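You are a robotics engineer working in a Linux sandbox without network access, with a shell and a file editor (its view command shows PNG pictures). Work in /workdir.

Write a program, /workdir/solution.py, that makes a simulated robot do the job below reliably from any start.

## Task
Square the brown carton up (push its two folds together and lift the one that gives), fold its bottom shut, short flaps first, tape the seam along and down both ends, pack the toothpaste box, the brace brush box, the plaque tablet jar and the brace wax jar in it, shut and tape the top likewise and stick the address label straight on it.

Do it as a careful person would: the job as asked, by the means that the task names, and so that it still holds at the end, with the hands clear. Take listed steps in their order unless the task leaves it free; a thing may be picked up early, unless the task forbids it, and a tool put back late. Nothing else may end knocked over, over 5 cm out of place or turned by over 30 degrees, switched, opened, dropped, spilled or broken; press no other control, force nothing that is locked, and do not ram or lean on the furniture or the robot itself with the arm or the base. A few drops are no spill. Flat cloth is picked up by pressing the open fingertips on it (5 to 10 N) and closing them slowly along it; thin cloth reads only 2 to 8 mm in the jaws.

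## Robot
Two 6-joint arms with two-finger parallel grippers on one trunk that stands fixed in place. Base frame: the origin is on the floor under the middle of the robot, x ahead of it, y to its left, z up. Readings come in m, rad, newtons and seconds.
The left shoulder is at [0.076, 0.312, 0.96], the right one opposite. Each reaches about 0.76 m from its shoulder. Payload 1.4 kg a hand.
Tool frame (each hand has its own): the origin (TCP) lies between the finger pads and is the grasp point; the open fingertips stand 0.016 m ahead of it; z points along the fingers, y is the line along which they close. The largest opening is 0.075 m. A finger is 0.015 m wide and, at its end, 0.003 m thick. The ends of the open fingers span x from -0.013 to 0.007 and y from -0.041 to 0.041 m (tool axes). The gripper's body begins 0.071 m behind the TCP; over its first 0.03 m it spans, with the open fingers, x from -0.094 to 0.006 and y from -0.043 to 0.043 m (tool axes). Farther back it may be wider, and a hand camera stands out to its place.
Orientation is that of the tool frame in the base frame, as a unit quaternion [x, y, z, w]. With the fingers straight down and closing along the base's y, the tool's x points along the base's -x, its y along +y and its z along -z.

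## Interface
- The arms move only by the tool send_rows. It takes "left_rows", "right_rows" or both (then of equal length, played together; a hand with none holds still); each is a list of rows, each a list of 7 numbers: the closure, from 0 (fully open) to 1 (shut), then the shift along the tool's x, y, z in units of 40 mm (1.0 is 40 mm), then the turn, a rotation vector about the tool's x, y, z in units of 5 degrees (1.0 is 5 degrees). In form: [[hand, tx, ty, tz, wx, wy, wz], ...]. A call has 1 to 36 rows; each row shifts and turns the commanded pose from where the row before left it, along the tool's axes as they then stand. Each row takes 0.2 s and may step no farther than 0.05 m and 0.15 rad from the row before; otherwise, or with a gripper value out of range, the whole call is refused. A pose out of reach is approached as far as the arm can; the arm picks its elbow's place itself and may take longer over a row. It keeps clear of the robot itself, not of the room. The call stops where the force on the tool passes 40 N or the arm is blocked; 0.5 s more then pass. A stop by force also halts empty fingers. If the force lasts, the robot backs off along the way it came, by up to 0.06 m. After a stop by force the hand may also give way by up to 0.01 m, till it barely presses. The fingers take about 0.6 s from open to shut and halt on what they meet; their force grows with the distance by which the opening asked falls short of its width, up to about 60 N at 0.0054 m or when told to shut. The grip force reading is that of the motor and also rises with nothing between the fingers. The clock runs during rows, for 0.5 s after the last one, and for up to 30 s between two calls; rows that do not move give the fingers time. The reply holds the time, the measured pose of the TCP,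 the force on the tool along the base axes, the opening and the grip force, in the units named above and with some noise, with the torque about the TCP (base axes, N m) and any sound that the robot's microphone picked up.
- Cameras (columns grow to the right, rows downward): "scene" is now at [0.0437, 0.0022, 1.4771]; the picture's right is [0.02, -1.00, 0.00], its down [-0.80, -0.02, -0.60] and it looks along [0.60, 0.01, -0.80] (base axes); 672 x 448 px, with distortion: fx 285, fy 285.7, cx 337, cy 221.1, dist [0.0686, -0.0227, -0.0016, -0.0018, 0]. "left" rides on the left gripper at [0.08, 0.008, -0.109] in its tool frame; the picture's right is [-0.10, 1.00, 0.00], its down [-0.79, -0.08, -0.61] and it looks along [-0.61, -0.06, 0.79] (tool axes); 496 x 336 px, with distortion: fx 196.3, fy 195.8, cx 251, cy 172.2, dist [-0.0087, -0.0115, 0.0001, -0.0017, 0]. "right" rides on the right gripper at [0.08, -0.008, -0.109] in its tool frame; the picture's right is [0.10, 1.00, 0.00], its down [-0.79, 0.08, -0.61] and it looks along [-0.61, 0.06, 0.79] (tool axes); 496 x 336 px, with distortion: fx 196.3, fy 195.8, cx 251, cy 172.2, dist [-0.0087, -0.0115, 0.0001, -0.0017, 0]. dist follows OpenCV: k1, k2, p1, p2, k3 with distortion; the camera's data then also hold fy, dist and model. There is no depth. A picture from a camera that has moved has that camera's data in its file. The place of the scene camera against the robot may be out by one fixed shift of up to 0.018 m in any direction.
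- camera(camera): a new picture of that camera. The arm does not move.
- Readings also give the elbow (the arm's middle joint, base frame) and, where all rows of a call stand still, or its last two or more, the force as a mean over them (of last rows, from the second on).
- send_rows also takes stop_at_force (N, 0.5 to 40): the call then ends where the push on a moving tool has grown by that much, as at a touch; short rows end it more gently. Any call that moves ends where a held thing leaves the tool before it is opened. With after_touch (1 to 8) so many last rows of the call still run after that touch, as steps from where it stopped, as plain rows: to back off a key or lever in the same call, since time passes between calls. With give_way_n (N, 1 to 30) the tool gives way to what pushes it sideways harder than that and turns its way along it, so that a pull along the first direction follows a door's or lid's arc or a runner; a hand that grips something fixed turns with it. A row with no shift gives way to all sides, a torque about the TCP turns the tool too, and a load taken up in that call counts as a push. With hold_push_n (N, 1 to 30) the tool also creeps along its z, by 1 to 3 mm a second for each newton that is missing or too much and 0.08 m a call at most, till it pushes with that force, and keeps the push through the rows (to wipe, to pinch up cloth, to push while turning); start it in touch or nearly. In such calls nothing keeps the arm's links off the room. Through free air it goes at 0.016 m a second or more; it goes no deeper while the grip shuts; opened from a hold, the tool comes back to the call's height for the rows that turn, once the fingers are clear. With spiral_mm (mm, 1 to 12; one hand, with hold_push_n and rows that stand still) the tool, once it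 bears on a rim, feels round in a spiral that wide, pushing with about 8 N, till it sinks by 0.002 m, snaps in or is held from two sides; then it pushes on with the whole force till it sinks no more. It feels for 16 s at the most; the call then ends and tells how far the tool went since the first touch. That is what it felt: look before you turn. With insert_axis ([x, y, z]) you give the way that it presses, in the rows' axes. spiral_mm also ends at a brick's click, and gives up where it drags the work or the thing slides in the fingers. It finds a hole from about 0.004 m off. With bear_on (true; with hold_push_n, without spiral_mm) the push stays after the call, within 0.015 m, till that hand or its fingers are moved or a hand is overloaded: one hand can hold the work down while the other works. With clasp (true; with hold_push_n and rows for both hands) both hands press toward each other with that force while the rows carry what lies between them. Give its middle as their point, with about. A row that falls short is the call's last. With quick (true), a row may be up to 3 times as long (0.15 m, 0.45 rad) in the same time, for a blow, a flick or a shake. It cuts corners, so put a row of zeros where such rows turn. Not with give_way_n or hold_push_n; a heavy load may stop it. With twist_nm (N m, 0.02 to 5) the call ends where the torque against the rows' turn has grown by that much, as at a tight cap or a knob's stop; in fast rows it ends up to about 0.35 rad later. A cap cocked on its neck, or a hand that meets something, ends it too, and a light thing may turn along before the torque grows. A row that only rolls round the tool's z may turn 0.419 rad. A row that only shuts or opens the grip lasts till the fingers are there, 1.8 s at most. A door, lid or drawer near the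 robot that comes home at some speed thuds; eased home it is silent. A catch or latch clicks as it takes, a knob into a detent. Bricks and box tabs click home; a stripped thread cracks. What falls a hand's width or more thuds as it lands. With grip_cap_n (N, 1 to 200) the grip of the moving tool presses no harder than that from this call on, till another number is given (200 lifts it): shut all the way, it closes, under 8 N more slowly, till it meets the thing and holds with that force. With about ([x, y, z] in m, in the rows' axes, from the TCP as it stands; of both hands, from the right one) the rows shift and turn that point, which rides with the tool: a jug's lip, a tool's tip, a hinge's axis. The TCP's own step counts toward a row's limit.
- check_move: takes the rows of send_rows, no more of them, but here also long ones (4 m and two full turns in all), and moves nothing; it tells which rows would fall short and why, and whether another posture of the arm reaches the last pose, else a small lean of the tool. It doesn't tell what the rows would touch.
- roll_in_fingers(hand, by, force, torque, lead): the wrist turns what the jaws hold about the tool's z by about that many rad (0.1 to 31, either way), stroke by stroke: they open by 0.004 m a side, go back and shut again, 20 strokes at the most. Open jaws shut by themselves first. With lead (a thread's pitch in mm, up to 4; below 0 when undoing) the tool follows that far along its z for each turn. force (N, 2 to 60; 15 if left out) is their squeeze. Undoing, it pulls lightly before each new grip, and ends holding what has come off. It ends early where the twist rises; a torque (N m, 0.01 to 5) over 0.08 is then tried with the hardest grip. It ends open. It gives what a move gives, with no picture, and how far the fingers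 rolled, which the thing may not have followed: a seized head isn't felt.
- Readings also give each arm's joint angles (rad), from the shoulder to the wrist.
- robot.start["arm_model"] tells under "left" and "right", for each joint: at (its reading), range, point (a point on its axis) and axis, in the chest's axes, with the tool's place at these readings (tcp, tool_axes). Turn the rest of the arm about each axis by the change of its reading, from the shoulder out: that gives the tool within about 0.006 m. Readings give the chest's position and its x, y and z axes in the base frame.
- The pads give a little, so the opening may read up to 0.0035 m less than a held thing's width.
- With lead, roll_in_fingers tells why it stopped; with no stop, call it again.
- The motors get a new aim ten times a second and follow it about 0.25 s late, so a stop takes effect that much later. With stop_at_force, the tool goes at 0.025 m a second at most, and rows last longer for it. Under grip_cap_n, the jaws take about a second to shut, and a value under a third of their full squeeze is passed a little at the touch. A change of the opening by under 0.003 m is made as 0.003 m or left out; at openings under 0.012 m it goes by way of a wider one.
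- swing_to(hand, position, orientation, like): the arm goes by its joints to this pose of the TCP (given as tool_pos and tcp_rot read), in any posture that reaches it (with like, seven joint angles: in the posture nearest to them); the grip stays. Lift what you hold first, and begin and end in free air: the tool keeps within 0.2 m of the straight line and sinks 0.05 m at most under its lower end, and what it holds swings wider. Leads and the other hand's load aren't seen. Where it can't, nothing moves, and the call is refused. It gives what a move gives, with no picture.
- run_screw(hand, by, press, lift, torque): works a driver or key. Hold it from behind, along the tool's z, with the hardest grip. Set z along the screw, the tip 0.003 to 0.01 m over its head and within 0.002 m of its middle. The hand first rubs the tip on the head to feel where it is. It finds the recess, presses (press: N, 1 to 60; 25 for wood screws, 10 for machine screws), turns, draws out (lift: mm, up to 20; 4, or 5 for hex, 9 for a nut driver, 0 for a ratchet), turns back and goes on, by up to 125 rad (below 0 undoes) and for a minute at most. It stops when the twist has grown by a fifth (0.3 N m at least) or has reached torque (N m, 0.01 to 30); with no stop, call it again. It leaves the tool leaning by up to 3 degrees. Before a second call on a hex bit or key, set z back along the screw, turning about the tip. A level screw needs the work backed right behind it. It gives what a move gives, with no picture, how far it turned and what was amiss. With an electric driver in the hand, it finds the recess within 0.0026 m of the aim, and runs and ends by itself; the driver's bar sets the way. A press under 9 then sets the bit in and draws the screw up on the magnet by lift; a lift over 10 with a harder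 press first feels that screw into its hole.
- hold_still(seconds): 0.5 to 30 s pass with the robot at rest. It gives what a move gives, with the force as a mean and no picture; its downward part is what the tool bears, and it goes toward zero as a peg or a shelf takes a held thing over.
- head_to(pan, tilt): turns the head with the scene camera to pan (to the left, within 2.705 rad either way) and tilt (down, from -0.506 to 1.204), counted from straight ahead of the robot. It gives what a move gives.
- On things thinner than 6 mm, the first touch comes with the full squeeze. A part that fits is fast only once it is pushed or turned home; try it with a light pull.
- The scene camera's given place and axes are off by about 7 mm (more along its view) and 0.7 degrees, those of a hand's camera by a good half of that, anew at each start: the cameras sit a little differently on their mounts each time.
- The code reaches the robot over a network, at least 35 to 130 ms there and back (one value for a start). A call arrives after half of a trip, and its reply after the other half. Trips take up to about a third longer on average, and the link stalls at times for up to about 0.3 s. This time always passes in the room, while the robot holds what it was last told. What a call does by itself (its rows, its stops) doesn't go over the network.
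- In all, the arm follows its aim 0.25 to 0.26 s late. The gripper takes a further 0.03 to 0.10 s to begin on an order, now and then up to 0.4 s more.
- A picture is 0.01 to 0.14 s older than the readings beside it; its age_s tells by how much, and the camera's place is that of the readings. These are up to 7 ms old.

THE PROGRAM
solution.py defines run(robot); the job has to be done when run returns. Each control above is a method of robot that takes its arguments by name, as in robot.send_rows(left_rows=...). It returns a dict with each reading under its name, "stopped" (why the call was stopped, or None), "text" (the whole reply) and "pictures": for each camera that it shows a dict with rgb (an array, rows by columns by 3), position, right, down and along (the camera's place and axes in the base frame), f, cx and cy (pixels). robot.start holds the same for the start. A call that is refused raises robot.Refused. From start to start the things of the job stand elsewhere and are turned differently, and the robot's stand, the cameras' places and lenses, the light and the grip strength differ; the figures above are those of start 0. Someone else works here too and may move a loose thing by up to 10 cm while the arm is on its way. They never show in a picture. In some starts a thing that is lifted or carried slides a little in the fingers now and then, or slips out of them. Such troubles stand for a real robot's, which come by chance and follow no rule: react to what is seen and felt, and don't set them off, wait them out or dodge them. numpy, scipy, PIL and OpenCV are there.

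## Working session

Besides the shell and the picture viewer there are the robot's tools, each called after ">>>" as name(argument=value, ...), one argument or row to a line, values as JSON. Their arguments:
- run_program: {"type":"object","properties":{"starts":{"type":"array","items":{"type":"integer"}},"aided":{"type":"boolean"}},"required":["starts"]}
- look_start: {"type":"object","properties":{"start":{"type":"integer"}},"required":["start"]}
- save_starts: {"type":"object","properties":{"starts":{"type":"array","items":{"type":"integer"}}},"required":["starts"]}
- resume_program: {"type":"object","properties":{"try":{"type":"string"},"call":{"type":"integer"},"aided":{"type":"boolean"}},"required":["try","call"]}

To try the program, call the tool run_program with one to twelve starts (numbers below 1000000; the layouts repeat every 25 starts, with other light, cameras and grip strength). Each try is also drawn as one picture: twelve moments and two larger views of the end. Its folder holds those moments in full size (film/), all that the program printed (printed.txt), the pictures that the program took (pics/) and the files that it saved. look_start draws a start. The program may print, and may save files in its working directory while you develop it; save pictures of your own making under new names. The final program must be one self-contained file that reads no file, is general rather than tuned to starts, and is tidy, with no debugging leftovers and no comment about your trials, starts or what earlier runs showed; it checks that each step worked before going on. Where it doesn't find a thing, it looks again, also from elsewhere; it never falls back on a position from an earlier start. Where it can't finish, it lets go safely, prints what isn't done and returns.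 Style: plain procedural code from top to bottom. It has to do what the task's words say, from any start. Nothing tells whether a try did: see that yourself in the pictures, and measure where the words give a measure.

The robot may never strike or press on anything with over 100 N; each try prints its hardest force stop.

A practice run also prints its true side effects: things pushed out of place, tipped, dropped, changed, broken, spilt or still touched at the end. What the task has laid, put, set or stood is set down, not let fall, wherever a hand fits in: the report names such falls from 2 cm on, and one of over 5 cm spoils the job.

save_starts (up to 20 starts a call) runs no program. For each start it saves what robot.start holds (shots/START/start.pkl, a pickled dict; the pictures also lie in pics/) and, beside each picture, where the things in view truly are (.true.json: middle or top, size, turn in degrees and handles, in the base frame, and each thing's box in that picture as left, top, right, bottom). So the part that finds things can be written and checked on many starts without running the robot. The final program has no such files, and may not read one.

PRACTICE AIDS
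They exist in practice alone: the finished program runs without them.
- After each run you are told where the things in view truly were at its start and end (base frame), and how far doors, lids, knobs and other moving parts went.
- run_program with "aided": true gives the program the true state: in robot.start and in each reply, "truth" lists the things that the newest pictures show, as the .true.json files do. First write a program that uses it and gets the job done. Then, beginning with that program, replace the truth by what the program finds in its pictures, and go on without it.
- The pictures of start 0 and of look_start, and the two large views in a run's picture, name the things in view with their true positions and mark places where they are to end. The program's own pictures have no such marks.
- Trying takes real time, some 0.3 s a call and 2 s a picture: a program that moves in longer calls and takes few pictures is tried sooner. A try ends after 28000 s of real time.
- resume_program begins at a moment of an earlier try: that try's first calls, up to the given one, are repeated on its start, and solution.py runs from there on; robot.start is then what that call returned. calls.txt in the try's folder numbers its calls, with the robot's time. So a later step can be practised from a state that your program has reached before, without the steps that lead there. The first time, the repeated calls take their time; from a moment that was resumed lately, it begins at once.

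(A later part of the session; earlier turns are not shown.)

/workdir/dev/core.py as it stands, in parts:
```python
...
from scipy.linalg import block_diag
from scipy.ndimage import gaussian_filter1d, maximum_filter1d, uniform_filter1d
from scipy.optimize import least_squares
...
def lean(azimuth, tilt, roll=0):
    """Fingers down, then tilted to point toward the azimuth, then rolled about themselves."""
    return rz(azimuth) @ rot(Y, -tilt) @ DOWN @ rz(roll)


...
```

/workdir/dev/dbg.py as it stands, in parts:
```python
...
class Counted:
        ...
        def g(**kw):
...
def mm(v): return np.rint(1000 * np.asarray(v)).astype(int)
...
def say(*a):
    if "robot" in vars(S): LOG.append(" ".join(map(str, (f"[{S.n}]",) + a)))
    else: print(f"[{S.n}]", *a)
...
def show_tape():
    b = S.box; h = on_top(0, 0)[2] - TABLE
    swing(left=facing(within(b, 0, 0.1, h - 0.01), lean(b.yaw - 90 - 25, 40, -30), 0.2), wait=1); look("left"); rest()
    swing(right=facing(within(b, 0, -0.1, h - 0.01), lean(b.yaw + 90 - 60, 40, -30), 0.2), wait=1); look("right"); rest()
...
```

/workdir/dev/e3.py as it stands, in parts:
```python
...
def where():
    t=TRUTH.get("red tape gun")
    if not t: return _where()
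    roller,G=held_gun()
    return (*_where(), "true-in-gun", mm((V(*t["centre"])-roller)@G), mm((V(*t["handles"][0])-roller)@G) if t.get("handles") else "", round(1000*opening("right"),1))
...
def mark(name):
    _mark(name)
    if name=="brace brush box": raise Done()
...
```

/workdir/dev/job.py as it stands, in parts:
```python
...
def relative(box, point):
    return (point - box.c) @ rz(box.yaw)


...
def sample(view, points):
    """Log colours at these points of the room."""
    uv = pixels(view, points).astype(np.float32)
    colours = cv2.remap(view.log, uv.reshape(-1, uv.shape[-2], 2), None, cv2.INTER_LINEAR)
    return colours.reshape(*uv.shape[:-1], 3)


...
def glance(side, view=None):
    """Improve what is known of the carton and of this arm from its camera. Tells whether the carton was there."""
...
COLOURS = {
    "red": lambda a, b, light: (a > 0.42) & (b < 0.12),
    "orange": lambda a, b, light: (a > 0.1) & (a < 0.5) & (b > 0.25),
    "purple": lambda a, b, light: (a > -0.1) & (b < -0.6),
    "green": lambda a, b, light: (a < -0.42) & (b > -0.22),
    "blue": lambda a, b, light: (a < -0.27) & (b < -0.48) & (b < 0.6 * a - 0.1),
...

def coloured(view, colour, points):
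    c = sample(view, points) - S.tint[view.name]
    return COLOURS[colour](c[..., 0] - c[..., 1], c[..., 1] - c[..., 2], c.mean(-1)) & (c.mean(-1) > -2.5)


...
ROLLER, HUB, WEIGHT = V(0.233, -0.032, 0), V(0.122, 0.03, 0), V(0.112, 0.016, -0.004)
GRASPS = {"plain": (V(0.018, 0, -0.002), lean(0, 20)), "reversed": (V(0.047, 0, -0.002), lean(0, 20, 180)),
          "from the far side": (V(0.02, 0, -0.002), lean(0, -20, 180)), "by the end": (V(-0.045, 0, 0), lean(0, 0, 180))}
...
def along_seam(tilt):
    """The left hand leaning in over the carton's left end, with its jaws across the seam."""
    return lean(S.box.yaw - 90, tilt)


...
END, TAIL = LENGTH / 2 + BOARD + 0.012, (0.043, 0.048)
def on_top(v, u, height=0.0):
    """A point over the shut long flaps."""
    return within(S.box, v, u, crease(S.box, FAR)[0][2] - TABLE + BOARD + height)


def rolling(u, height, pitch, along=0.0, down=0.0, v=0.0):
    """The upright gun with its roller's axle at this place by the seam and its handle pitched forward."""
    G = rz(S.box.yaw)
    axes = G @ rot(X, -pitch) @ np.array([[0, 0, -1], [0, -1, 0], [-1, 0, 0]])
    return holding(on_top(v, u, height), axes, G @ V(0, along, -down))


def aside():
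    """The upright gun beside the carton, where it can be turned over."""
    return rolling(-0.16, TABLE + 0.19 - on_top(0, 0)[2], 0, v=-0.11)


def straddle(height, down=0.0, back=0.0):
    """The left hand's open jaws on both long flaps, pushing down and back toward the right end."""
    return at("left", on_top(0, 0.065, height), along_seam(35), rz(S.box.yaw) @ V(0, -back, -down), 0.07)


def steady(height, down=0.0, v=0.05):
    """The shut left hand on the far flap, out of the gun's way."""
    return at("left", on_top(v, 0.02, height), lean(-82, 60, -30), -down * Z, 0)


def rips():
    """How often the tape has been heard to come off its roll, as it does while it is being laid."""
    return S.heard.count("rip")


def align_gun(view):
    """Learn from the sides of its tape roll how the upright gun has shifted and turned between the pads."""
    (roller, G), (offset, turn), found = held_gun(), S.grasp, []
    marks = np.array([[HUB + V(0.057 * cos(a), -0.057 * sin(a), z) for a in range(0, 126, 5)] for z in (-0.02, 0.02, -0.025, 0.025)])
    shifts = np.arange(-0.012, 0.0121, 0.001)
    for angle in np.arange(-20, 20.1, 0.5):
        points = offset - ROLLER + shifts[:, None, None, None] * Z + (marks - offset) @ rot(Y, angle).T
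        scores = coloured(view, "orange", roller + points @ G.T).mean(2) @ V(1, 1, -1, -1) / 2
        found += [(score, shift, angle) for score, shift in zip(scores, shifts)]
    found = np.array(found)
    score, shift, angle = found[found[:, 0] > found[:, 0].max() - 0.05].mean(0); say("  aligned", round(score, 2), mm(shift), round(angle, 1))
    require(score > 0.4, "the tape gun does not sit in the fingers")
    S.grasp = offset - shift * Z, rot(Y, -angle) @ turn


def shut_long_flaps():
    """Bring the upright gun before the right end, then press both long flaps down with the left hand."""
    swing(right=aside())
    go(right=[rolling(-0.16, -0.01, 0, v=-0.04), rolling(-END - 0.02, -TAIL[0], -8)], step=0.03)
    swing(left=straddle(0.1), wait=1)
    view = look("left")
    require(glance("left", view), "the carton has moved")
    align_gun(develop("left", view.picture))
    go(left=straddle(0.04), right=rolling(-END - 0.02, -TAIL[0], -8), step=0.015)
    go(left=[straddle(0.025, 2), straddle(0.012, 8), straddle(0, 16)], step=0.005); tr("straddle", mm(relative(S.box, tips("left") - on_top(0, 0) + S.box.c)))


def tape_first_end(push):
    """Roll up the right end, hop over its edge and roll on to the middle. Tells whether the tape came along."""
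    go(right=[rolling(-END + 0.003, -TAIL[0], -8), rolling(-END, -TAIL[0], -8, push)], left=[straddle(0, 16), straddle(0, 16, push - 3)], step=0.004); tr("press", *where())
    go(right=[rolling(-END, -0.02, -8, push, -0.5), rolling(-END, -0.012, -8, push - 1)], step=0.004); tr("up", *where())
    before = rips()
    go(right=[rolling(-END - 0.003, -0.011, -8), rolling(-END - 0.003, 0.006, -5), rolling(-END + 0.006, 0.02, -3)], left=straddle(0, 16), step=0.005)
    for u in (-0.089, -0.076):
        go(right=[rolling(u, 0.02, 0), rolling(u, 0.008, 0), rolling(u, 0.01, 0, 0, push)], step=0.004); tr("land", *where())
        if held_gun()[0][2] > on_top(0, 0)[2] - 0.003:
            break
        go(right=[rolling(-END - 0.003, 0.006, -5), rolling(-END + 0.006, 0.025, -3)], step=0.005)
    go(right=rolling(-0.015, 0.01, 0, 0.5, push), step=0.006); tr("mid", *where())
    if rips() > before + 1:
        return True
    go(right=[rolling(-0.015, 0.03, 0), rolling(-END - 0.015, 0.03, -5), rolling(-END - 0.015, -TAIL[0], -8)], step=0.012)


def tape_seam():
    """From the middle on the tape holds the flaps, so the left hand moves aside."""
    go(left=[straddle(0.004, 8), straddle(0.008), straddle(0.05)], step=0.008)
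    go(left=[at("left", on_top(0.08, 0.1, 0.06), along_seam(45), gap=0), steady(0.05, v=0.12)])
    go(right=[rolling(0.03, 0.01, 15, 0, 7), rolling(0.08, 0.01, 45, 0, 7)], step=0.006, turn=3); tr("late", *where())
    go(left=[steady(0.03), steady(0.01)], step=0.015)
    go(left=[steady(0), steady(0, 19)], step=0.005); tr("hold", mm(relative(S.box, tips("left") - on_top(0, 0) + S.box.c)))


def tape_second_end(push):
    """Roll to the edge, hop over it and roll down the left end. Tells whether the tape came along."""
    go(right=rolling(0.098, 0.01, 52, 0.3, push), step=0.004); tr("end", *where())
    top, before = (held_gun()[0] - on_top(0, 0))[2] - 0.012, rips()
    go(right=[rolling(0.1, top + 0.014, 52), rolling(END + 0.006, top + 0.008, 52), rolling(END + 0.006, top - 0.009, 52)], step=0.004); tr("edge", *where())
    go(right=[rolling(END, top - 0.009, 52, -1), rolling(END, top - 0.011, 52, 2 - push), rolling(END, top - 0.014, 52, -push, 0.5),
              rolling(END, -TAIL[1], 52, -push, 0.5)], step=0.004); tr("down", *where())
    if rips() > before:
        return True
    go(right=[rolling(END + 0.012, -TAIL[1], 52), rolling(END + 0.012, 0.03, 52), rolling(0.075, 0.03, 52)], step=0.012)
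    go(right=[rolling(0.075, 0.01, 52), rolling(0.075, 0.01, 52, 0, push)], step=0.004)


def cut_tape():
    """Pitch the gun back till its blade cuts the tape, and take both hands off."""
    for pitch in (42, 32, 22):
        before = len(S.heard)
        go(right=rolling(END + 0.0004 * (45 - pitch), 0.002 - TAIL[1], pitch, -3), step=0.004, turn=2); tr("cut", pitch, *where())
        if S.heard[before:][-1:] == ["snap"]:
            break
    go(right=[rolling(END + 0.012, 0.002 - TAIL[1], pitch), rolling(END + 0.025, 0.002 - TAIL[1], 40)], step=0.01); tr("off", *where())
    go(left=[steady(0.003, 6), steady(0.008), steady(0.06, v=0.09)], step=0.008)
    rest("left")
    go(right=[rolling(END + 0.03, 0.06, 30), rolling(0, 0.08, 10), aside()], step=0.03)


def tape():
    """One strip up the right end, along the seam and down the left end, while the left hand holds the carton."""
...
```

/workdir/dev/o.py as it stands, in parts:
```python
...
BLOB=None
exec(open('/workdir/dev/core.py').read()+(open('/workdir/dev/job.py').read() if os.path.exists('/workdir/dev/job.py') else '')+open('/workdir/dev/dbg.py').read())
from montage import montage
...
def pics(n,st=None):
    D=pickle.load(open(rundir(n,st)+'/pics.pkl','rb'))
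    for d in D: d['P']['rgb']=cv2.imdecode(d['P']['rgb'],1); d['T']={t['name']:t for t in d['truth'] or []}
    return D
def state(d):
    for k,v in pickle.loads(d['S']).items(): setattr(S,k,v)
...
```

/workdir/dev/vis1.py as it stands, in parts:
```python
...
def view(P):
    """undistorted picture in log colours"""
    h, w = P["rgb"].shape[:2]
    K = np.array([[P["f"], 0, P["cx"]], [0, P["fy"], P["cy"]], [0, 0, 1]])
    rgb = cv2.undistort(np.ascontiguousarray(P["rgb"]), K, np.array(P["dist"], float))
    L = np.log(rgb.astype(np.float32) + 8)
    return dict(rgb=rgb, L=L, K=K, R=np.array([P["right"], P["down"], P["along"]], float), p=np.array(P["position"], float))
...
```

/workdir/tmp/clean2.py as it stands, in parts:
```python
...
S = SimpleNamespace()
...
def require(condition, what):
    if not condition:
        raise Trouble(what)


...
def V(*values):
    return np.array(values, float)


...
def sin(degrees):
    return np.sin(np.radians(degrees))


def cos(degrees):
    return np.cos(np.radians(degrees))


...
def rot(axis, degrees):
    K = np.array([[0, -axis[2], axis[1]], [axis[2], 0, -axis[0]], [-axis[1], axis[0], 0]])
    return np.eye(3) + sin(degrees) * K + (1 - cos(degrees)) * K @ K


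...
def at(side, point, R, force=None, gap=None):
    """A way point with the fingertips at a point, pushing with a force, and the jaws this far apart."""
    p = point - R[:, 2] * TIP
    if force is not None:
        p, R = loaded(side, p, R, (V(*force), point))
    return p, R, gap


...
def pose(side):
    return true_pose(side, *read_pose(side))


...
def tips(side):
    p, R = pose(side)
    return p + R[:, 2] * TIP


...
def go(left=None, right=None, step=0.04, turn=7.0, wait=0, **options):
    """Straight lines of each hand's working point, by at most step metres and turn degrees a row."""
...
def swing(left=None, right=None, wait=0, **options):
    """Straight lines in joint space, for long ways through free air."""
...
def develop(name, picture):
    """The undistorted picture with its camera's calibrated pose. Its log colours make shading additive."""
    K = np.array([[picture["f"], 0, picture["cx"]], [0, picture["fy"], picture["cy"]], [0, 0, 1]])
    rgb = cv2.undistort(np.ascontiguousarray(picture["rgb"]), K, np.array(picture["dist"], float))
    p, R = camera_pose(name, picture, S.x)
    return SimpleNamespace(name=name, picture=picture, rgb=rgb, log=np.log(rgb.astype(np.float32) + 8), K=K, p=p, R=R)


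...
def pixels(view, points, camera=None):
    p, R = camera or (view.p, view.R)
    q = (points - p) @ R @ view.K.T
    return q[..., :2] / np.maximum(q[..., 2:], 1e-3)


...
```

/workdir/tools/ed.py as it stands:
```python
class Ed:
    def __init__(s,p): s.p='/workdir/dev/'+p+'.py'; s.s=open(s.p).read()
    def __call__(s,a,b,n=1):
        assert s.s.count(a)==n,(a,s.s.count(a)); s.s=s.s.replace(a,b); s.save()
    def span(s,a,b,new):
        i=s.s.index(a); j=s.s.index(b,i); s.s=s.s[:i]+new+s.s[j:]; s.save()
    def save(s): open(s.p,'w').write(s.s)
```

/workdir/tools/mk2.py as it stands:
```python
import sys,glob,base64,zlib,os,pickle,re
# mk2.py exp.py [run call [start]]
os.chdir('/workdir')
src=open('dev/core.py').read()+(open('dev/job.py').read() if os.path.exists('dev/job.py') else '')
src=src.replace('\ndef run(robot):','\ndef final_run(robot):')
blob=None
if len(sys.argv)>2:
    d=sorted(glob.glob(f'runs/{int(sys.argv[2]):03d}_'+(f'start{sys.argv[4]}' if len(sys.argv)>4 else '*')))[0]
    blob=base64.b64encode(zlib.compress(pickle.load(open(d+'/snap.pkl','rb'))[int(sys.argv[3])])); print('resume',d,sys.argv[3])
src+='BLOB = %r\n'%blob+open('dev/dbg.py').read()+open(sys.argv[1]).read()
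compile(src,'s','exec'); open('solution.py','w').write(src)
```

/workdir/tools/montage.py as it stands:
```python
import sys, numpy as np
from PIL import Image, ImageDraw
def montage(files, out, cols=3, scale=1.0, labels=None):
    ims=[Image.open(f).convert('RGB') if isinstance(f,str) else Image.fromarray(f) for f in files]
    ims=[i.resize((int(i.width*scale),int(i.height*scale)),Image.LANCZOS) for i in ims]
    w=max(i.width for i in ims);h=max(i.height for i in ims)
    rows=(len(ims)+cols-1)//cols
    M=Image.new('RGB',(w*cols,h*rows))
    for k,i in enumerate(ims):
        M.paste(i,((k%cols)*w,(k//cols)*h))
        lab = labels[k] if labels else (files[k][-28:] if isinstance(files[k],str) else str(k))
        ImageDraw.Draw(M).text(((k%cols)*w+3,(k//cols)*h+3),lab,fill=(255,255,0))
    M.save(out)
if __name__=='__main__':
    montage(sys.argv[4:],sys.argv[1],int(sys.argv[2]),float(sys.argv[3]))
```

View /workdir/tmp/m.png

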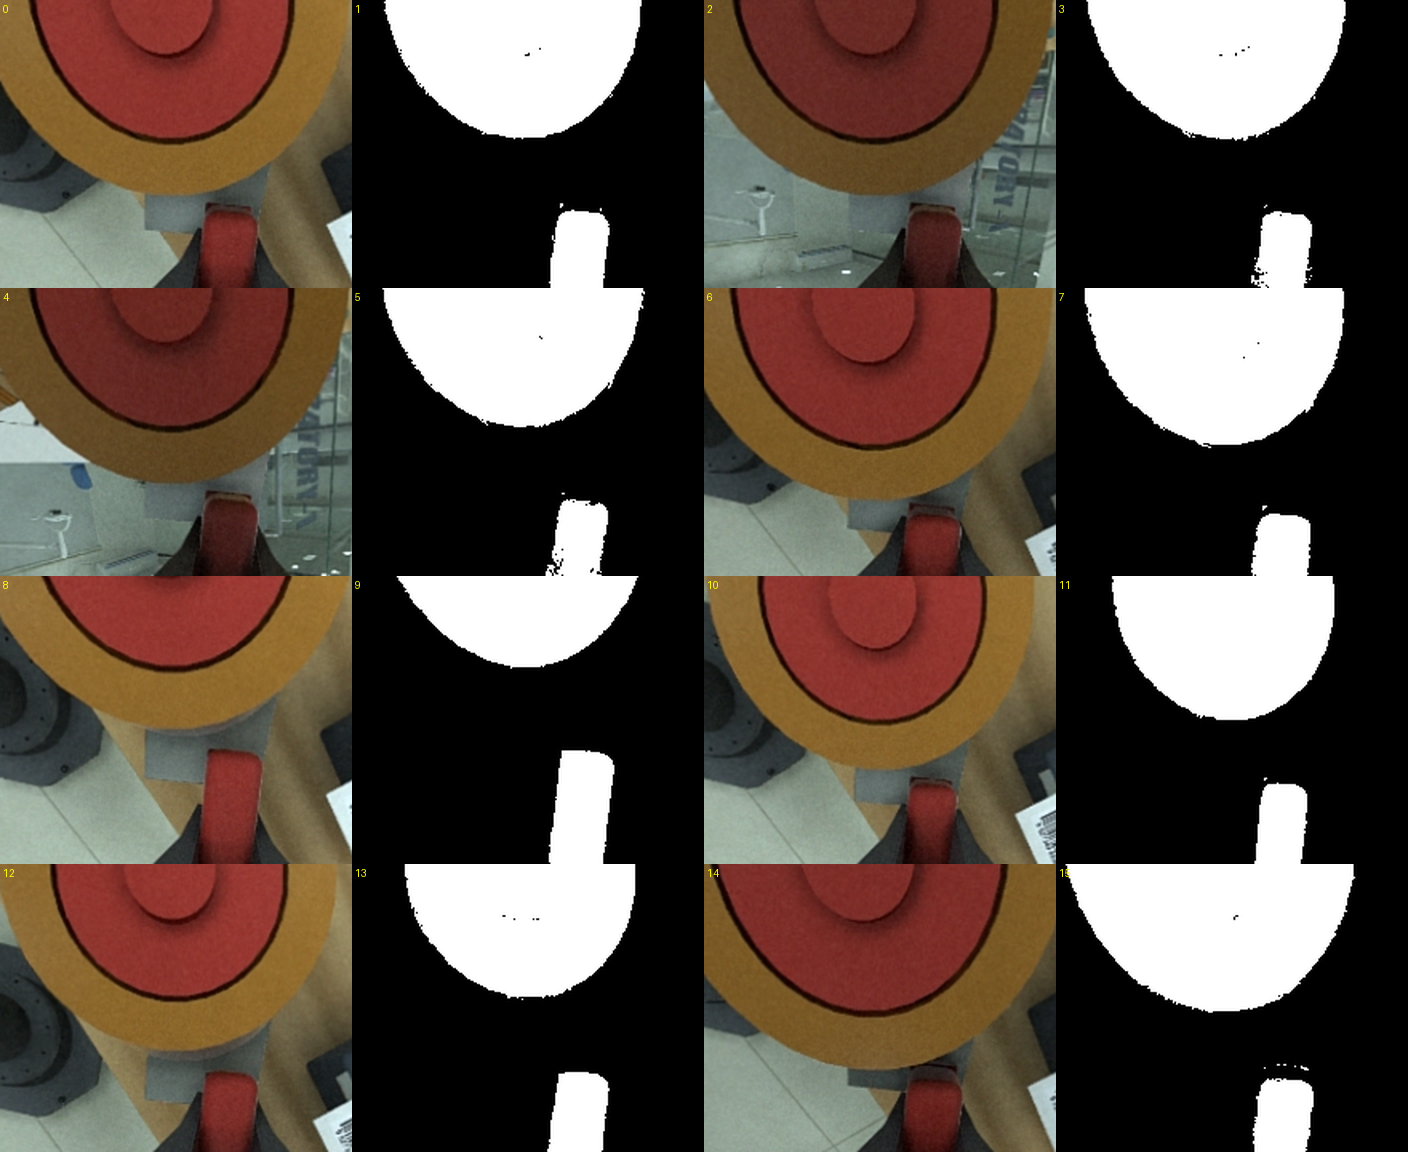

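```bash
cd /workdir && cat > tmp/a.py <<'E'
exec(open('/workdir/dev/o.py').read())
from scipy.ndimage import map_coordinates
D=[d for d in pics(113,21) if d['name']=='right']
H=[]
for d in D:
    state(d)
    if S.held['right']=='gun':
        v=develop('right',d['P']); c=v.log-S.tint['right']; a,b,l=c[...,0]-c[...,1],c[...,1]-c[...,2],c.mean(-1)
        red=(COLOURS['red'](a,b,l)&(l>-2.5)).astype(np.uint8); red=cv2.medianBlur(red,5)
        dep=cv2.distanceTransform(red,cv2.DIST_L2,5)-cv2.distanceTransform(1-red,cv2.DIST_L2,5); dep-=0.5*np.sign(dep)
        H.append((v,cv2.GaussianBlur(dep,(0,0),1),pose('right'),S.grasp))
grp=[0,0,0,0,1,1,2,2,3,3,4,4,5,5,6,6]
def marks(m):
    ring=[V(m[0]+m[3]*cos(a),m[1]+m[3]*sin(a),m[2]) for a in range(80,281,8)]
    end=[V(m[4],y,m[5]) for y in (-0.005,-0.002,0.001,0.004)]
    sides=[V(m[4]-x,s*m[6],m[5]-0.002) for x in (0.005,0.008) for s in (-1,1)]
    return np.array(ring+end*2+sides)
def res(k,m,t):
    v,dep,(p,R),(off,turn)=H[k]
    off=off+t[:3]; turn=rot(Y,t[3])@turn
    uv=pixels(v,p+(marks(m)-off)@turn@R.T)
    return map_coordinates(dep,uv.T[::-1],order=1,mode='nearest')*np.clip((uv[:,1]-4)/4,0,1)
m0=V(.124,.025,.027,.033,.069,.018,.01)
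def F(z):
    m=z[:7]; T=z[7:].reshape(-1,4)
    return np.r_[np.concatenate([res(k,m,T[grp[k]]) for k in range(16)]),(T/V(.003,.0005,.002,1)).ravel()*1.5,(m-m0)/.01]
r=least_squares(F,np.r_[m0,np.zeros(28)],x_scale=np.r_[[.001]*7,np.tile([.001,.001,.001,1],7)],loss='soft_l1',diff_step=None)
m=r.x[:7]; print(np.round(m*1000,1)); print(np.round(r.x[7:].reshape(-1,4)*[1e3,1e3,1e3,1],1)); print(np.sqrt((r.fun**2).mean()))
for k in range(16):
    q=least_squares(lambda t:np.r_[res(k,m,t),t/V(.02,.002,.02,15)],np.zeros(4),x_scale=[.001,.001,.001,1],loss='soft_l1')
    t=q.x; off,turn=H[k][3]
    e=(ROLLER-off-t[:3])@rot(Y,t[3])-(ROLLER-off)
    print(k,np.round(t*[1e3,1e3,1e3,1],1),'roller',np.round(e*1e3,1),round(np.sqrt((q.fun**2).mean()),2))
E
python3 tmp/a.py; grep -n "GRASP\|aloft\|aside\|before" runs/113_start21/log.txt | cut -c1-170
```

```text
[123.3  24.4  29.2  33.4  69.3  15.6   9.7]
[[ 0.   0.3  0.4  0. ]
 [-0.9 -0.  -0.2 -0. ]
 [ 1.3  0.1  0.6  0.2]
 [-0.2  0.1 -0.4 -0.1]
 [-0.1 -0.1 -1.4  0.2]
 [ 1.2  0.6  1.6  0.1]
 [-1.8  0.4 -0.4 -0.2]]
0.5690288229239681
0 [-0.4  0.1  0.8  0.1] roller [ 0.4 -0.1 -0.5] 0.23
1 [-0.4  0.3  0.1  0. ] roller [ 0.4 -0.3 -0.1] 0.29
2 [0.2 0.7 0.4 0. ] roller [-0.2 -0.7 -0.3] 0.45
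3 [ 0.9  0.1 -0.3 -0. ] roller [-0.9 -0.1  0.2] 0.55
4 [-0.7  0.2 -0.7 -0.5] roller [ 0.7 -0.2 -0.7] 0.39
5 [-0.8 -0.2 -0.2 -0.1] roller [ 0.8  0.2 -0.2] 0.43
6 [1.3 0.3 1.  0.4] roller [-1.3 -0.3  0.2] 0.24
7 [1.3 0.  0.7 0.3] roller [-1.3 -0.   0.2] 0.3
8 [-0.2  0.1 -1.4 -0.4] roller [ 0.2 -0.1  0.2] 0.35
9 [-0.2  0.3 -0.   0.1] roller [ 0.2 -0.3  0.4] 0.32
10 [-0.1 -0.  -1.7  0.2] roller [0.2 0.  2.4] 0.34
11 [-0.1 -0.1 -1.1  0.5] roller [0.2 0.1 2.7] 0.33
12 [1.3 0.6 1.5 0.1] roller [-1.3 -0.6 -1.3] 0.36
13 [1.2 0.7 1.8 0.1] roller [-1.2 -0.7 -1.3] 0.37
14 [-2.   0.4 -0.6 -0.1] roller [ 2.  -0.4  0.4] 0.28
15 [-1.6  0.4 -0.8 -0.5] roller [ 1.6 -0.4 -0.9] 0.39
1:[210] GRASP 0 0 0 [ 359 -384  770] 21.7 53 [ 383 -337  769] 53.0 0 [0.74, 0.798] [ 340 -422  769]
2:[213]   aloft [ 358 -424  869] 21.7 53 [ 381 -378  867] 53.0 0 [0.837, 0.897] [ 338 -463  868]
3:[215]   aside [ 559 -198 1116] 21.7 53 [ 581 -206 1072] 116.0 90 [0.917, 1.226] [ 567 -198 1166]
4:[217]   before [ 625 -109 1052] 21.7 53 [ 642 -114 1005] 144.0 90 [0.844, 1.166] [ 640 -112 1100]
5:[229] GRASP 0.006 0 0 [ 368 -372  768] 22.0 53 [ 388 -330  769] 53.0 0 [0.74, 0.798] [ 346 -415  769]
6:[232]   aloft [ 369 -412  869] 21.7 53 [ 388 -369  868] 53.0 0 [0.838, 0.898] [ 345 -455  869]
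7:[243] GRASP -0.014 0 0 [ 357 -388  769] 21.7 53 [ 389 -330  769] 53.0 0 [0.74, 0.798] [ 347 -415  769]
8:[246]   aloft [ 357 -429  867] 21.7 53 [ 388 -371  866] 53.0 0 [0.836, 0.895] [ 346 -457  866]
9:[257] GRASP 0 0.009 0 [ 366 -379  778] 21.7 53 [ 389 -331  769] 54.0 0 [0.74, 0.798] [ 347 -417  769]
10:[260]   aloft [ 366 -417  876] 21.7 53 [ 388 -370  866] 54.0 0 [0.835, 0.896] [ 346 -456  866]
11:[271] GRASP 0 0.017 0 [ 367 -377  786] 21.7 54 [ 389 -330  769] 53.0 0 [0.74, 0.798] [ 348 -416  769]
12:[274]   aloft [ 366 -416  886] 21.7 53 [ 388 -370  868] 54.0 0 [0.839, 0.898] [ 347 -456  869]
13:[285] GRASP 0 0 8 [ 370 -379  770] 22.0 53 [ 393 -333  769] 53.0 0 [0.74, 0.798] [ 350 -418  769]
14:[288]   aloft [ 369 -417  868] 22.0 53 [ 392 -371  865] 53.0 0 [0.836, 0.895] [ 349 -456  865]
15:[299] GRASP 0 0 -8 [ 365 -379  768] 21.7 53 [ 389 -331  769] 53.0 0 [0.74, 0.798] [ 346 -416  769]
16:[302]   aloft [ 364 -421  869] 21.7 53 [ 387 -374  868] 53.0 1 [0.838, 0.899] [ 344 -459  869]
```

```bash
cd /workdir && python3 - <<'E'
import glob,re
for f in sorted(glob.glob('runs/104_*/log.txt')+glob.glob('runs/108_*/log.txt')+glob.glob('runs/098_*/log.txt')):
    out=[]
    for l in open(f):
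        m=re.match(r'\[\d+\] +(press|up|land|mid|late|end|edge|down|off|cut \d+) \[(.*?)\] ?(\w*)',l)
        if m and m[1] in('press','land','mid','late','end','edge','down','off'):
            v=m[2].split(); out.append(f"{m[1][:2]} {v[1]},{v[2]}:{len(m[3])}" if m[1]!='off' else f'{m[3]}\n   ')
    print(f.split('/')[1][4:],' '.join(out).rstrip())
E
```

```text
start10 pr -111,-42:1 la -91,9:4 mi -23,10:6 la 76,12:12 en 94,12:13 ed 122,-6:13 do 111,-44:16 rrrrrrrrrrrrrrrrs
    pr -108,-43:1 la -89,8:4 mi -19,10:6 la 75,11:11 en 94,11:13 ed 122,-8:13 do 114,-46:16 rrrrrrrrrrrrrrrrsrs
start11 pr -109,-46:1 la -94,15:4 mi -29,16:6 la 73,14:11 en 90,14:12 ed 120,-7:12 do 115,-48:15 rrrrrrrrrrrrrrrs
    pr -109,-43:1 la -89,4:3 mi -18,5:5 la 77,7:11 en 95,7:12 ed 120,-12:12 do 109,-47:15 rrrrrrrrrrrrrrrs
start12 pr -112,-42:2 la -90,10:5 mi -24,11:7 la 75,11:13 en 93,10:14 ed 124,-7:14 do 110,-41:17 rrrrrrrrrrrrrrrrrs
    pr -111,-39:1 la -93,9:3 mi -27,10:5 la 70,10:10 en 89,10:11 ed 119,-8:11 do 113,-48:14 rrrrrrrrrrrrrrs
start8 pr -111,-46:0 la -92,10:2 mi -24,11:2 pr -109,-45:4 la -90,10:6 mi -26,11:6 pr -106,-44:9 la -90,10:11 mi -29,10:11 pr -111,-45:1 la -89,9:4 mi -21,10:6 la 76,13:12 en 94,13:13 ed 123,-5:13 do 108,-41:16 rrrrrrrrrrrrrrrrs
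    pr -110,-41:2 la -91,9:4 mi -23,9:6 la 74,12:12 en 91,11:13 ed 122,-8:13 do 112,-44:16 rrrrrrrrrrrrrrrrsrsrs
start1 pr -112,-43:2 la -86,7:5 mi -17,8:7 la 78,10:13 en 99,9:14 ed 125,-10:14 do 108,-44:17 rrrrrrrrrrrrrrrrrs
    pr -111,-42:1 la -86,6:3 mi -17,6:5 la 77,8:11 en 98,8:12 ed 123,-11:12 do 108,-45:15 rrrrrrrrrrrrrrrs
start13 pr -111,-44:1 la -92,12:4 mi -23,13:6 la 74,11:11 en 92,11:13 ed 121,-7:13 do 112,-43:16 rrrrrrrrrrrrrrrrs
    pr -109,-41:2 la -92,10:5 mi -23,11:7 la 75,10:12 en 94,9:14 ed 120,-10:14 do 113,-48:17 rrrrrrrrrrrrrrrrrsrsrs
start15 pr -109,-43:2 la -90,10:5 mi -21,10:7 la 77,9:13 en 96,8:14 ed 122,-11:14 do 111,-42:17 rrrrrrrrrrrrrrrrrs
    pr -108,-37:1 la -86,7:3 mi -17,8:5 la 76,7:11 en 94,7:12 ed 122,-7:12 do 111,-41:15 rrrrrrrrrrrrrrrs
start16 
start18 pr -113,-43:1 la -87,4:3 mi -19,4:5 la 75,9:10 en 90,10:11 ed 121,-9:11 do 102,-42:14 rrrrrrrrrrrrrrs
    pr -113,-42:1 la -90,7:3 mi -23,7:5 la 73,11:11 en 91,11:12 ed 122,-9:12 do 108,-46:15 rrrrrrrrrrrrrrrs
start19 pr -114,-47:1 la -91,9:4 mi -24,10:6 la 72,12:12 en 90,12:13 ed 123,-11:13 do 109,-47:15 rrrrrrrrrrrrrrrs
    pr -114,-45:1 la -93,11:4 mi -25,12:6 la 75,13:12 en 94,12:13 ed 125,-14:13 do 113,-50:17 rrrrrrrrrrrrrrrsrs
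start0 pr -111,-43:1 la -91,10:4 mi -22,11:6 la 77,10:12 en 94,9:13 ed 122,-8:13 do 112,-43:16 rrrrrrrrrrrrrrrrs
    pr -112,-41:1 la -93,13:4 mi -21,13:6 la 78,11:12 en 95,11:13 ed 122,-6:13 do 115,-45:16 rrrrrrrrrrrrrrrrs
start16 pr -111,-44:2 la -94,9:5 mi -25,9:7 la 71,10:13 en 92,10:14 ed 119,-9:14 do 107,-44:17 rrrrrrrrrrrrrrrrrs
    pr -112,-43:2 la -93,8:5 mi -23,9:7 la 73,10:13 en 91,10:14 ed 120,-11:14 do 109,-47:17 rrrrrrrrrrrrrrrrrsrsrs
start3 pr -110,-42:1 la -89,6:3 mi -19,7:5 la 77,7:11 en 96,8:12 ed 121,-11:12 do 107,-44:14 rrrrrrrrrrrrrrs
    pr -110,-43:1 la -92,9:4 mi -21,10:6 la 77,10:12 en 94,10:13 ed 120,-9:13 do 113,-48:16 rrrrrrrrrrrrrrrrs
start4 pr -112,-43:1 la -89,3:3 mi -19,4:5 la 75,6:11 en 97,7:12 ed 120,-11:12 do 105,-44:15 rrrrrrrrrrrrrrrs
    pr -111,-42:1 la -89,4:3 mi -20,5:5 la 74,6:11 en 93,7:12 ed 120,-13:12 do 109,-47:15 rrrrrrrrrrrrrrrs
start5 pr -109,-44:1 la -90,10:4 mi -22,10:6 la 76,10:12 en 95,10:13 ed 123,-9:13 do 111,-45:16 rrrrrrrrrrrrrrrrs
    pr -110,-45:1 la -90,8:4 mi -18,9:6 la 78,9:12 en 94,8:13 ed 122,-10:13 do 109,-46:16 rrrrrrrrrrrrrrrrs
start6 pr -112,-45:2 la -88,6:5 mi -20,6:7 la 76,8:13 en 95,8:14 ed 121,-11:14 do 106,-43:17 rrrrrrrrrrrrrrrrrs
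    pr -112,-42:1 la -88,6:3 mi -19,7:5 la 75,8:11 en 95,7:12 ed 123,-10:12 do 108,-44:15 rrrrrrrrrrrrrrrs
```

```bash
cd /workdir && cp dev/job.py tmp/job_before_seat.py && cp dev/core.py tmp/core_before_seat.py && python3 - <<'E'
import sys; sys.path.insert(0,'tools')
from ed import Ed
c=Ed('core'); c("from scipy.ndimage import gaussian_filter1d, maximum_filter1d","from scipy.ndimage import gaussian_filter1d, map_coordinates, maximum_filter1d")
e=Ed('job')
e('''def coloured(view, colour, points):
    c = sample(view, points) - S.tint[view.name]
''','''def coloured(view, colour, points=None):
    """Which of these points of the room, or else which pixels, show the colour."""
    c = (view.log if points is None else sample(view, points)) - S.tint[view.name]
''')
s=open('dev/job.py').read()
a=s.index('def align_gun(view):'); b=s.index('def shut_long_flaps():')
e(s[a:b],'''def seat_gun():
    """Learn from the outlines of its red hub and handle how the gun sits between the pads. Tells whether that is still firmly."""
    def project(t):
        return pixels(view, p + (marks - t[:3]) @ lean(0, t[3], 180) @ R.T).T[::-1]

    def misfit(t):
        rows, columns = project(t)
        return np.r_[map_coordinates(depth, (rows, columns), order=1, mode="nearest") * np.clip(rows / 4 - 1, 0, 1), t[1] / 0.002]

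    def share(result):
        shown = project(result.x)[0] > 8
        return (abs(result.fun[:-1][shown]) < 1.5).sum() / max(shown.sum(), 20)

    view, (p, R) = look("right"), pose("right")
    red = cv2.medianBlur(coloured(view, "red").astype(np.uint8), 5)
    depth = cv2.GaussianBlur(cv2.distanceTransform(red, cv2.DIST_L2, 5) - cv2.distanceTransform(1 - red, cv2.DIST_L2, 5), (0, 0), 1)
    marks = np.array([V(0.1233 + 0.0334 * cos(a), 0.0244 + 0.0334 * sin(a), 0.0292) for a in range(80, 281, 8)]
                     + [V(0.0693, y, 0.0156) for y in np.linspace(-0.005, 0.004, 8)]
                     + [V(x, y, 0.0136) for x in (0.061, 0.064) for y in (-0.0097, 0.0097)])
    best = max((least_squares(misfit, V(x, 1e-4, z, tilt), x_scale=V(1, 1, 1, 1000), loss="soft_l1", max_nfev=25)
                for x in (0.03, 0.047) for z in (-0.002, 0.014) for tilt in (10, 30)), key=share)
    offset, tilt = best.x[:3] * V(1, 0, 1), best.x[3]; say("  seat", mm(best.x[:3] - GRASPS["reversed"][0]), round(tilt - 20, 1), round(share(best), 2))
    if share(best) > 0.8:
        S.grasp = offset, lean(0, tilt, 180)
        S.pivot["right"] = S.grasp[1].T @ (ROLLER - offset)
        return offset[0] > 0.025 and offset[2] < 0.012 and abs(tilt - 20) < 15


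''')
E
cat > tmp/a.py <<'E'
exec(open('/workdir/dev/o.py').read())
D=[d for d in pics(113,21) if d['name']=='right']
for d in D:
    state(d)
    if S.held['right']=='gun':
        look=lambda n: develop('right',d['P']); g=S.grasp; t=time.time(); r=seat_gun(); print('   true',mm(g[0]-GRASPS['reversed'][0]),r,round(time.time()-t,2))
E
python3 tmp/a.py | paste - -
```

```text
[209]   seat [0 0 1] -0.3 1.0	   true [0 0 0] True 0.08
[212]   seat [-1  0  1] -0.5 1.0	   true [0 0 0] True 0.08
[214]   seat [0 1 0] 0.2 0.97	   true [0 0 0] True 0.08
[216]   seat [ 1  0 -1] 0.9 0.97	   true [0 0 0] True 0.07
[228]   seat [ 5  0 -1] 0.3 0.97	   true [6 0 0] True 0.08
[231]   seat [5 0 0] -0.0 0.97	   true [6 0 0] True 0.07
[242]   seat [-13   0   1] -0.4 1.0	   true [-14   0   0] True 0.07
[245]   seat [-13   0   1] -1.0 1.0	   true [-14   0   0] True 0.08
[256]   seat [0 0 8] -0.4 0.97	   true [0 0 9] True 0.07
[259]   seat [0 0 9] -0.5 1.0	   true [0 0 9] True 0.07
[270]   seat [ 0  0 16] -0.7 1.0	   true [ 0  0 17] False 0.06
[273]   seat [ 0  0 16] -0.7 1.0	   true [ 0  0 17] False 0.07
[284]   seat [1 1 2] 7.9 1.0	   true [0 0 0] True 0.06
[287]   seat [1 1 2] 7.2 1.0	   true [0 0 0] True 0.07
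[298]   seat [-2  0  0] -8.3 1.0	   true [0 0 0] True 0.08
[301]   seat [-2  0  0] -8.0 1.0	   true [0 0 0] True 0.09
```

```bash
cd /workdir && python3 - <<'E'
import sys; sys.path.insert(0,'tools')
from ed import Ed
e=Ed('job')
e('''    swing(right=aside())
    go(right=[rolling(-0.16, -0.01, 0, v=-0.04), rolling(-END - 0.02, -TAIL[0], -8)], step=0.03)
    swing(left=straddle(0.1), wait=1)
    view = look("left")
    require(glance("left", view), "the carton has moved")
    align_gun(develop("left", view.picture))
    go(left=straddle(0.04), right=rolling(-END - 0.02, -TAIL[0], -8), step=0.015)
''','''    require(seat_gun(), "the tape gun has slid in the fingers")
    swing(right=aside())
    require(seat_gun(), "the tape gun has slid in the fingers")
    go(right=[rolling(-0.16, -0.01, 0, v=-0.04), rolling(-END - 0.02, -TAIL[0], -8)], step=0.03)
    swing(left=straddle(0.1), wait=1)
    require(glance("left") or S.box.upper.min() > 80, "the carton has moved")
    require(seat_gun(), "the tape gun has slid in the fingers")
    go(left=straddle(0.04), right=rolling(-END - 0.02, -TAIL[0], -8), step=0.015)
''')
e('''    go(right=[rolling(-END + 0.003, -TAIL[0], -8), rolling(-END, -TAIL[0], -8, push)]''','''    seat_gun()
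    go(right=[rolling(-END + 0.003, -TAIL[0], -8), rolling(-END, -TAIL[0], -8, push)]''')
e('''    for u in (-0.089, -0.076):
''','''    for u in (-0.089, -0.076):
        seat_gun()
''')
s=open('dev/job.py').read()
a=s.index('def tape_seam():'); b=s.index('def tape_second_end(push):')
e(s[a:b],'''def tape_seam(push):
    """Roll on from the middle while the gun pitches forward. Tells whether the tape came along."""
    seat_gun()
    before = rips()
    go(right=[rolling(-0.015, 0.01, 0, 0, push), rolling(0.03, 0.01, 15, 0, push), rolling(0.08, 0.01, 45, 0, push)], step=0.006, turn=3); tr("late", *where())
    if rips() > before + 3:
        return True
    go(right=[rolling(0.08, 0.03, 45), rolling(-0.015, 0.03, 0)], step=0.012)
    go(right=rolling(-0.015, 0.01, 0), step=0.004)


''')
e('''    go(right=rolling(0.098, 0.01, 52, 0.3, push), step=0.004); tr("end", *where())
''','''    seat_gun()
    go(right=rolling(0.098, 0.01, 52, 0.3, push), step=0.004); tr("end", *where())
''')
e('''tr("edge", *where())
''','''tr("edge", *where())
    seat_gun()
''')
e('''    go(right=[rolling(END + 0.03, 0.06, 30), rolling(0, 0.08, 10), aside()], step=0.03)
''','''    go(right=[rolling(END + 0.03, 0.06, 30), rolling(0, 0.08, 10), aside()], step=0.03)
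    seat_gun()
''')
e('''    tape_seam()
    down = any(''','''    go(left=[straddle(0.004, 8), straddle(0.008), straddle(0.05)], step=0.008)
    go(left=[at("left", on_top(0.08, 0.1, 0.06), along_seam(45), gap=0), steady(0.05, v=0.12)])
    any(tape_seam(push) for push in (7, 8.5))
    go(left=[steady(0.03), steady(0.01)], step=0.015)
    go(left=[steady(0), steady(0, 19)], step=0.005); tr("hold", mm(relative(S.box, tips("left") - on_top(0, 0) + S.box.c)))
    down = any(''')
E
sed -n '/^def shut_long_flaps/,/^# ---.*turning/p' dev/job.py | sed 's/; \(tr\|say\)(.*$//' | head -100 | tail -62; cat dev/e2.py; cat tools/sum.py | head -30
```

```text
    before = rips()
    go(right=[rolling(-0.015, 0.01, 0, 0, push), rolling(0.03, 0.01, 15, 0, push), rolling(0.08, 0.01, 45, 0, push)], step=0.006, turn=3)
    if rips() > before + 3:
        return True
    go(right=[rolling(0.08, 0.03, 45), rolling(-0.015, 0.03, 0)], step=0.012)
    go(right=rolling(-0.015, 0.01, 0), step=0.004)


def tape_second_end(push):
    """Roll to the edge, hop over it and roll down the left end. Tells whether the tape came along."""
    seat_gun()
    go(right=rolling(0.098, 0.01, 52, 0.3, push), step=0.004)
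    top, before = (held_gun()[0] - on_top(0, 0))[2] - 0.012, rips()
    go(right=[rolling(0.1, top + 0.014, 52), rolling(END + 0.006, top + 0.008, 52), rolling(END + 0.006, top - 0.009, 52)], step=0.004)
    seat_gun()
    go(right=[rolling(END, top - 0.009, 52, -1), rolling(END, top - 0.011, 52, 2 - push), rolling(END, top - 0.014, 52, -push, 0.5),
              rolling(END, -TAIL[1], 52, -push, 0.5)], step=0.004)
    if rips() > before:
        return True
    go(right=[rolling(END + 0.012, -TAIL[1], 52), rolling(END + 0.012, 0.03, 52), rolling(0.075, 0.03, 52)], step=0.012)
    go(right=[rolling(0.075, 0.01, 52), rolling(0.075, 0.01, 52, 0, push)], step=0.004)


def cut_tape():
    """Pitch the gun back till its blade cuts the tape, and take both hands off."""
    for pitch in (42, 32, 22):
        before = len(S.heard)
        go(right=rolling(END + 0.0004 * (45 - pitch), 0.002 - TAIL[1], pitch, -3), step=0.004, turn=2)
        if S.heard[before:][-1:] == ["snap"]:
            break
    go(right=[rolling(END + 0.012, 0.002 - TAIL[1], pitch), rolling(END + 0.025, 0.002 - TAIL[1], 40)], step=0.01)
    go(left=[steady(0.003, 6), steady(0.008), steady(0.06, v=0.09)], step=0.008)
    rest("left")
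    go(right=[rolling(END + 0.03, 0.06, 30), rolling(0, 0.08, 10), aside()], step=0.03)
    seat_gun()


def tape():
    """One strip up the right end, along the seam and down the left end, while the left hand holds the carton."""
    park_gun()
    take_gun("reversed")
    shut_long_flaps()
    S.heard = []
    require(any(tape_first_end(push) for push in (7, 8.5, 10)), "the tape does not stick")
    go(left=[straddle(0.004, 8), straddle(0.008), straddle(0.05)], step=0.008)
    go(left=[at("left", on_top(0.08, 0.1, 0.06), along_seam(45), gap=0), steady(0.05, v=0.12)])
    any(tape_seam(push) for push in (7, 8.5))
    go(left=[steady(0.03), steady(0.01)], step=0.015)
    go(left=[steady(0), steady(0, 19)], step=0.005)
    down = any(tape_second_end(push) for push in (7, 8.5))
    try:
        cut_tape()
        lay_gun(S.parking)
    except Trouble:
        let_go()
    S.taped = True
    find_carton(variant(upper=np.full(4, 90.0)), reach=0.04, flaps=1)
    seam = np.array([on_top(v, u) for v in (-0.008, 0.008) for u in np.linspace(-0.09, 0.09, 19)])
    require(down and coloured(S.view, "orange", seam).mean() > 0.9, "the tape does not hold")


# ---------------------------------------------------------------- turning the carton over
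def main():
    final_run(S.robot)
# sum.py run [start] [-v] : compact summary of logs
import sys,glob,re
v='-v' in sys.argv; a=[x for x in sys.argv[1:] if x[0]!='-']
for d in sorted(glob.glob(f'/workdir/runs/{int(a[0]):03d}_start'+(a[1] if len(a)>1 else '*')),key=lambda p:int(p.split('start')[-1])):
    print('==',d.split('/')[-1]); marks=[]
    try: L=open(d+'/log.txt').read().split('\n')
    except Exception as e: print('no log'); continue
    for l in L:
        if v:
            if 'sight' not in l and 'bend' not in l and '  scene' not in l: print(l[:170])
        elif ' MARK ' in l: m=re.match(r'\[(\d+)\] MARK (\w+)',l); marks.append(m[2]+m[1])
        elif re.search(r'MISHAP|FAILED|GAVE|!!|on top|\] off |\] label ',l) and 'heard: snap' not in l: print(' ',re.sub(r'stopped in (row.*?); the commanded.*?one( stopped.*)?',r'\1',l)[:190])
    if marks: print(' ',' '.join(marks))
```

```bash
cd /workdir && python3 - <<'E'
import sys; sys.path.insert(0,'tools')
from ed import Ed
e=Ed('job')
e('''    any(tape_seam(push) for push in (7, 8.5))
''','''    require(any(tape_seam(push) for push in (7, 8.5)), "the tape does not stick")
''')
E
cat > dev/eg.py <<'E'
def main():
    global seat_gun, take_gun
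    S.reply = S.robot.start; S.parking.side = 1
    nominal, seat, take = GRASPS["reversed"], seat_gun, take_gun
    def take_gun(way):
        GRASPS["reversed"] = (V(0.047 - 0.016, 0, -0.002 + 0.017), lean(0, 20 + 6, 180))
        take(way)
        S.grasp = GRASPS["reversed"] = nominal
    def seat_gun():
        return seat() is not None
    tape(); mark("tape"); show_tape()
E
python3 tools/mk2.py dev/eg.py 110 204 21
```

```text
resume runs/110_start21 204
```

>>> resume_program(
  try="110_start21",
  call=204,
  aided=true,
)

```text
start 21: the program ran to its end; ended at 596 s after 82 calls; force stops 0; side effects: none; picture: runs/114_start21/film.png
truly, at the start (base frame, m): brown carton middle [0.479, -0.009, 0.742], turned -76.0 degrees; toothpaste box middle [0.607, 0.251, 0.759], turned -89.0 degrees; brown carton inside top [0.436, -0.02, 0.813], turned -76.0 degrees; brace brush box middle [0.524, 0.25, 0.755], turned -89.0 degrees; plaque tablet jar middle [0.428, 0.288, 0.764], turned -89.0 degrees; brace wax jar middle [0.43, 0.21, 0.76], turned -89.0 degrees; address label middle [0.476, -0.485, 0.815], turned -92.0 degrees; folded teal t-shirt middle [0.494, 0.482, 0.792], turned -90.0 degrees; folded teal t-shirt middle [0.495, 0.483, 0.771], turned -89.0 degrees; brown carton back bottom flap middle [0.43, -0.166, 0.751], turned to 0.0 degrees (shut 90.0, open 0.0); folded teal t-shirt middle [0.499, 0.476, 0.75], turned -91.0 degrees; brown carton front bottom flap middle [0.395, -0.031, 0.742], turned to 0.0 degrees (shut 90.0, open 0.0); brown carton left bottom flap middle [0.392, -0.001, 0.748], turned to 0.0 degrees (shut 90.0, open 0.0); brown carton back wall middle [0.513, -0.145, 0.751], turned to 178.0 degrees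 (shut 90.0, open 0.0); brown carton left wall middle [0.471, 0.02, 0.748], turned to 2.0 degrees (shut 90.0, open 0.0); brown carton back top flap middle [0.597, -0.124, 0.751], turned to 0.0 degrees (shut 90.0, open 0.0)
truly, at the end (base frame, m): brown carton middle [0.429, -0.059, 0.861], turned -34.0 degrees; toothpaste box middle [0.607, 0.251, 0.759], turned -89.0 degrees; brown carton inside top [0.47, 0.0, 0.906], turned -34.0 degrees; brace brush box middle [0.524, 0.25, 0.755], turned -89.0 degrees; plaque tablet jar middle [0.428, 0.288, 0.764], turned -89.0 degrees; brace wax jar middle [0.43, 0.21, 0.76], turned -89.0 degrees; address label middle [0.476, -0.485, 0.815], turned -92.0 degrees; red tape gun middle [0.392, -0.329, 0.769], turned 53.0 degrees; folded teal t-shirt middle [0.494, 0.482, 0.792], turned -90.0 degrees; folded teal t-shirt middle [0.495, 0.483, 0.771], turned -89.0 degrees; label feeder middle [0.507, -0.486, 0.777], turned -92.0 degrees; folded teal t-shirt middle [0.499, 0.476, 0.75], turned -91.0 degrees; white goods tray middle [0.509, 0.249, 0.745], turned -89.0 degrees
truly, parts that move: brown carton back bottom flap turns from 90 (shut) to 0 (open) degrees: 0 at the start, 0 to 90.4 on the way, 90.4 at the end; brown carton front bottom flap turns from 90 (shut) to 0 (open) degrees: 0 at the start, 0 to 90.4 on the way, 90.3 at the end; brown carton left bottom flap turns from 90 (shut) to 0 (open) degrees: 0 at the start, 0 to 91.3 on the way, 91.3 at the end; brown carton back wall turns from 90 (shut) to 0 (open) degrees: 178 at the start, 92.7 to 178 on the way, 92.7 at the end; brown carton left wall turns from 90 (shut) to 0 (open) degrees: 2 at the start, 2 to 87.3 on the way, 87.3 at the end; brown carton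 back top flap turns from 90 (shut) to 0 (open) degrees: 0 at the start, 0 to 0.6 on the way, 0.6 at the end; brown carton front top flap turns from 90 (shut) to 0 (open) degrees: -1 at the start, -1 to 0.5 on the way, 0.3 at the end; brown carton right wall turns from 90 (shut) to 0 (open) degrees: 87.2 at the start, 87.2 to 87.3 on the way, 87.3 at the end
```

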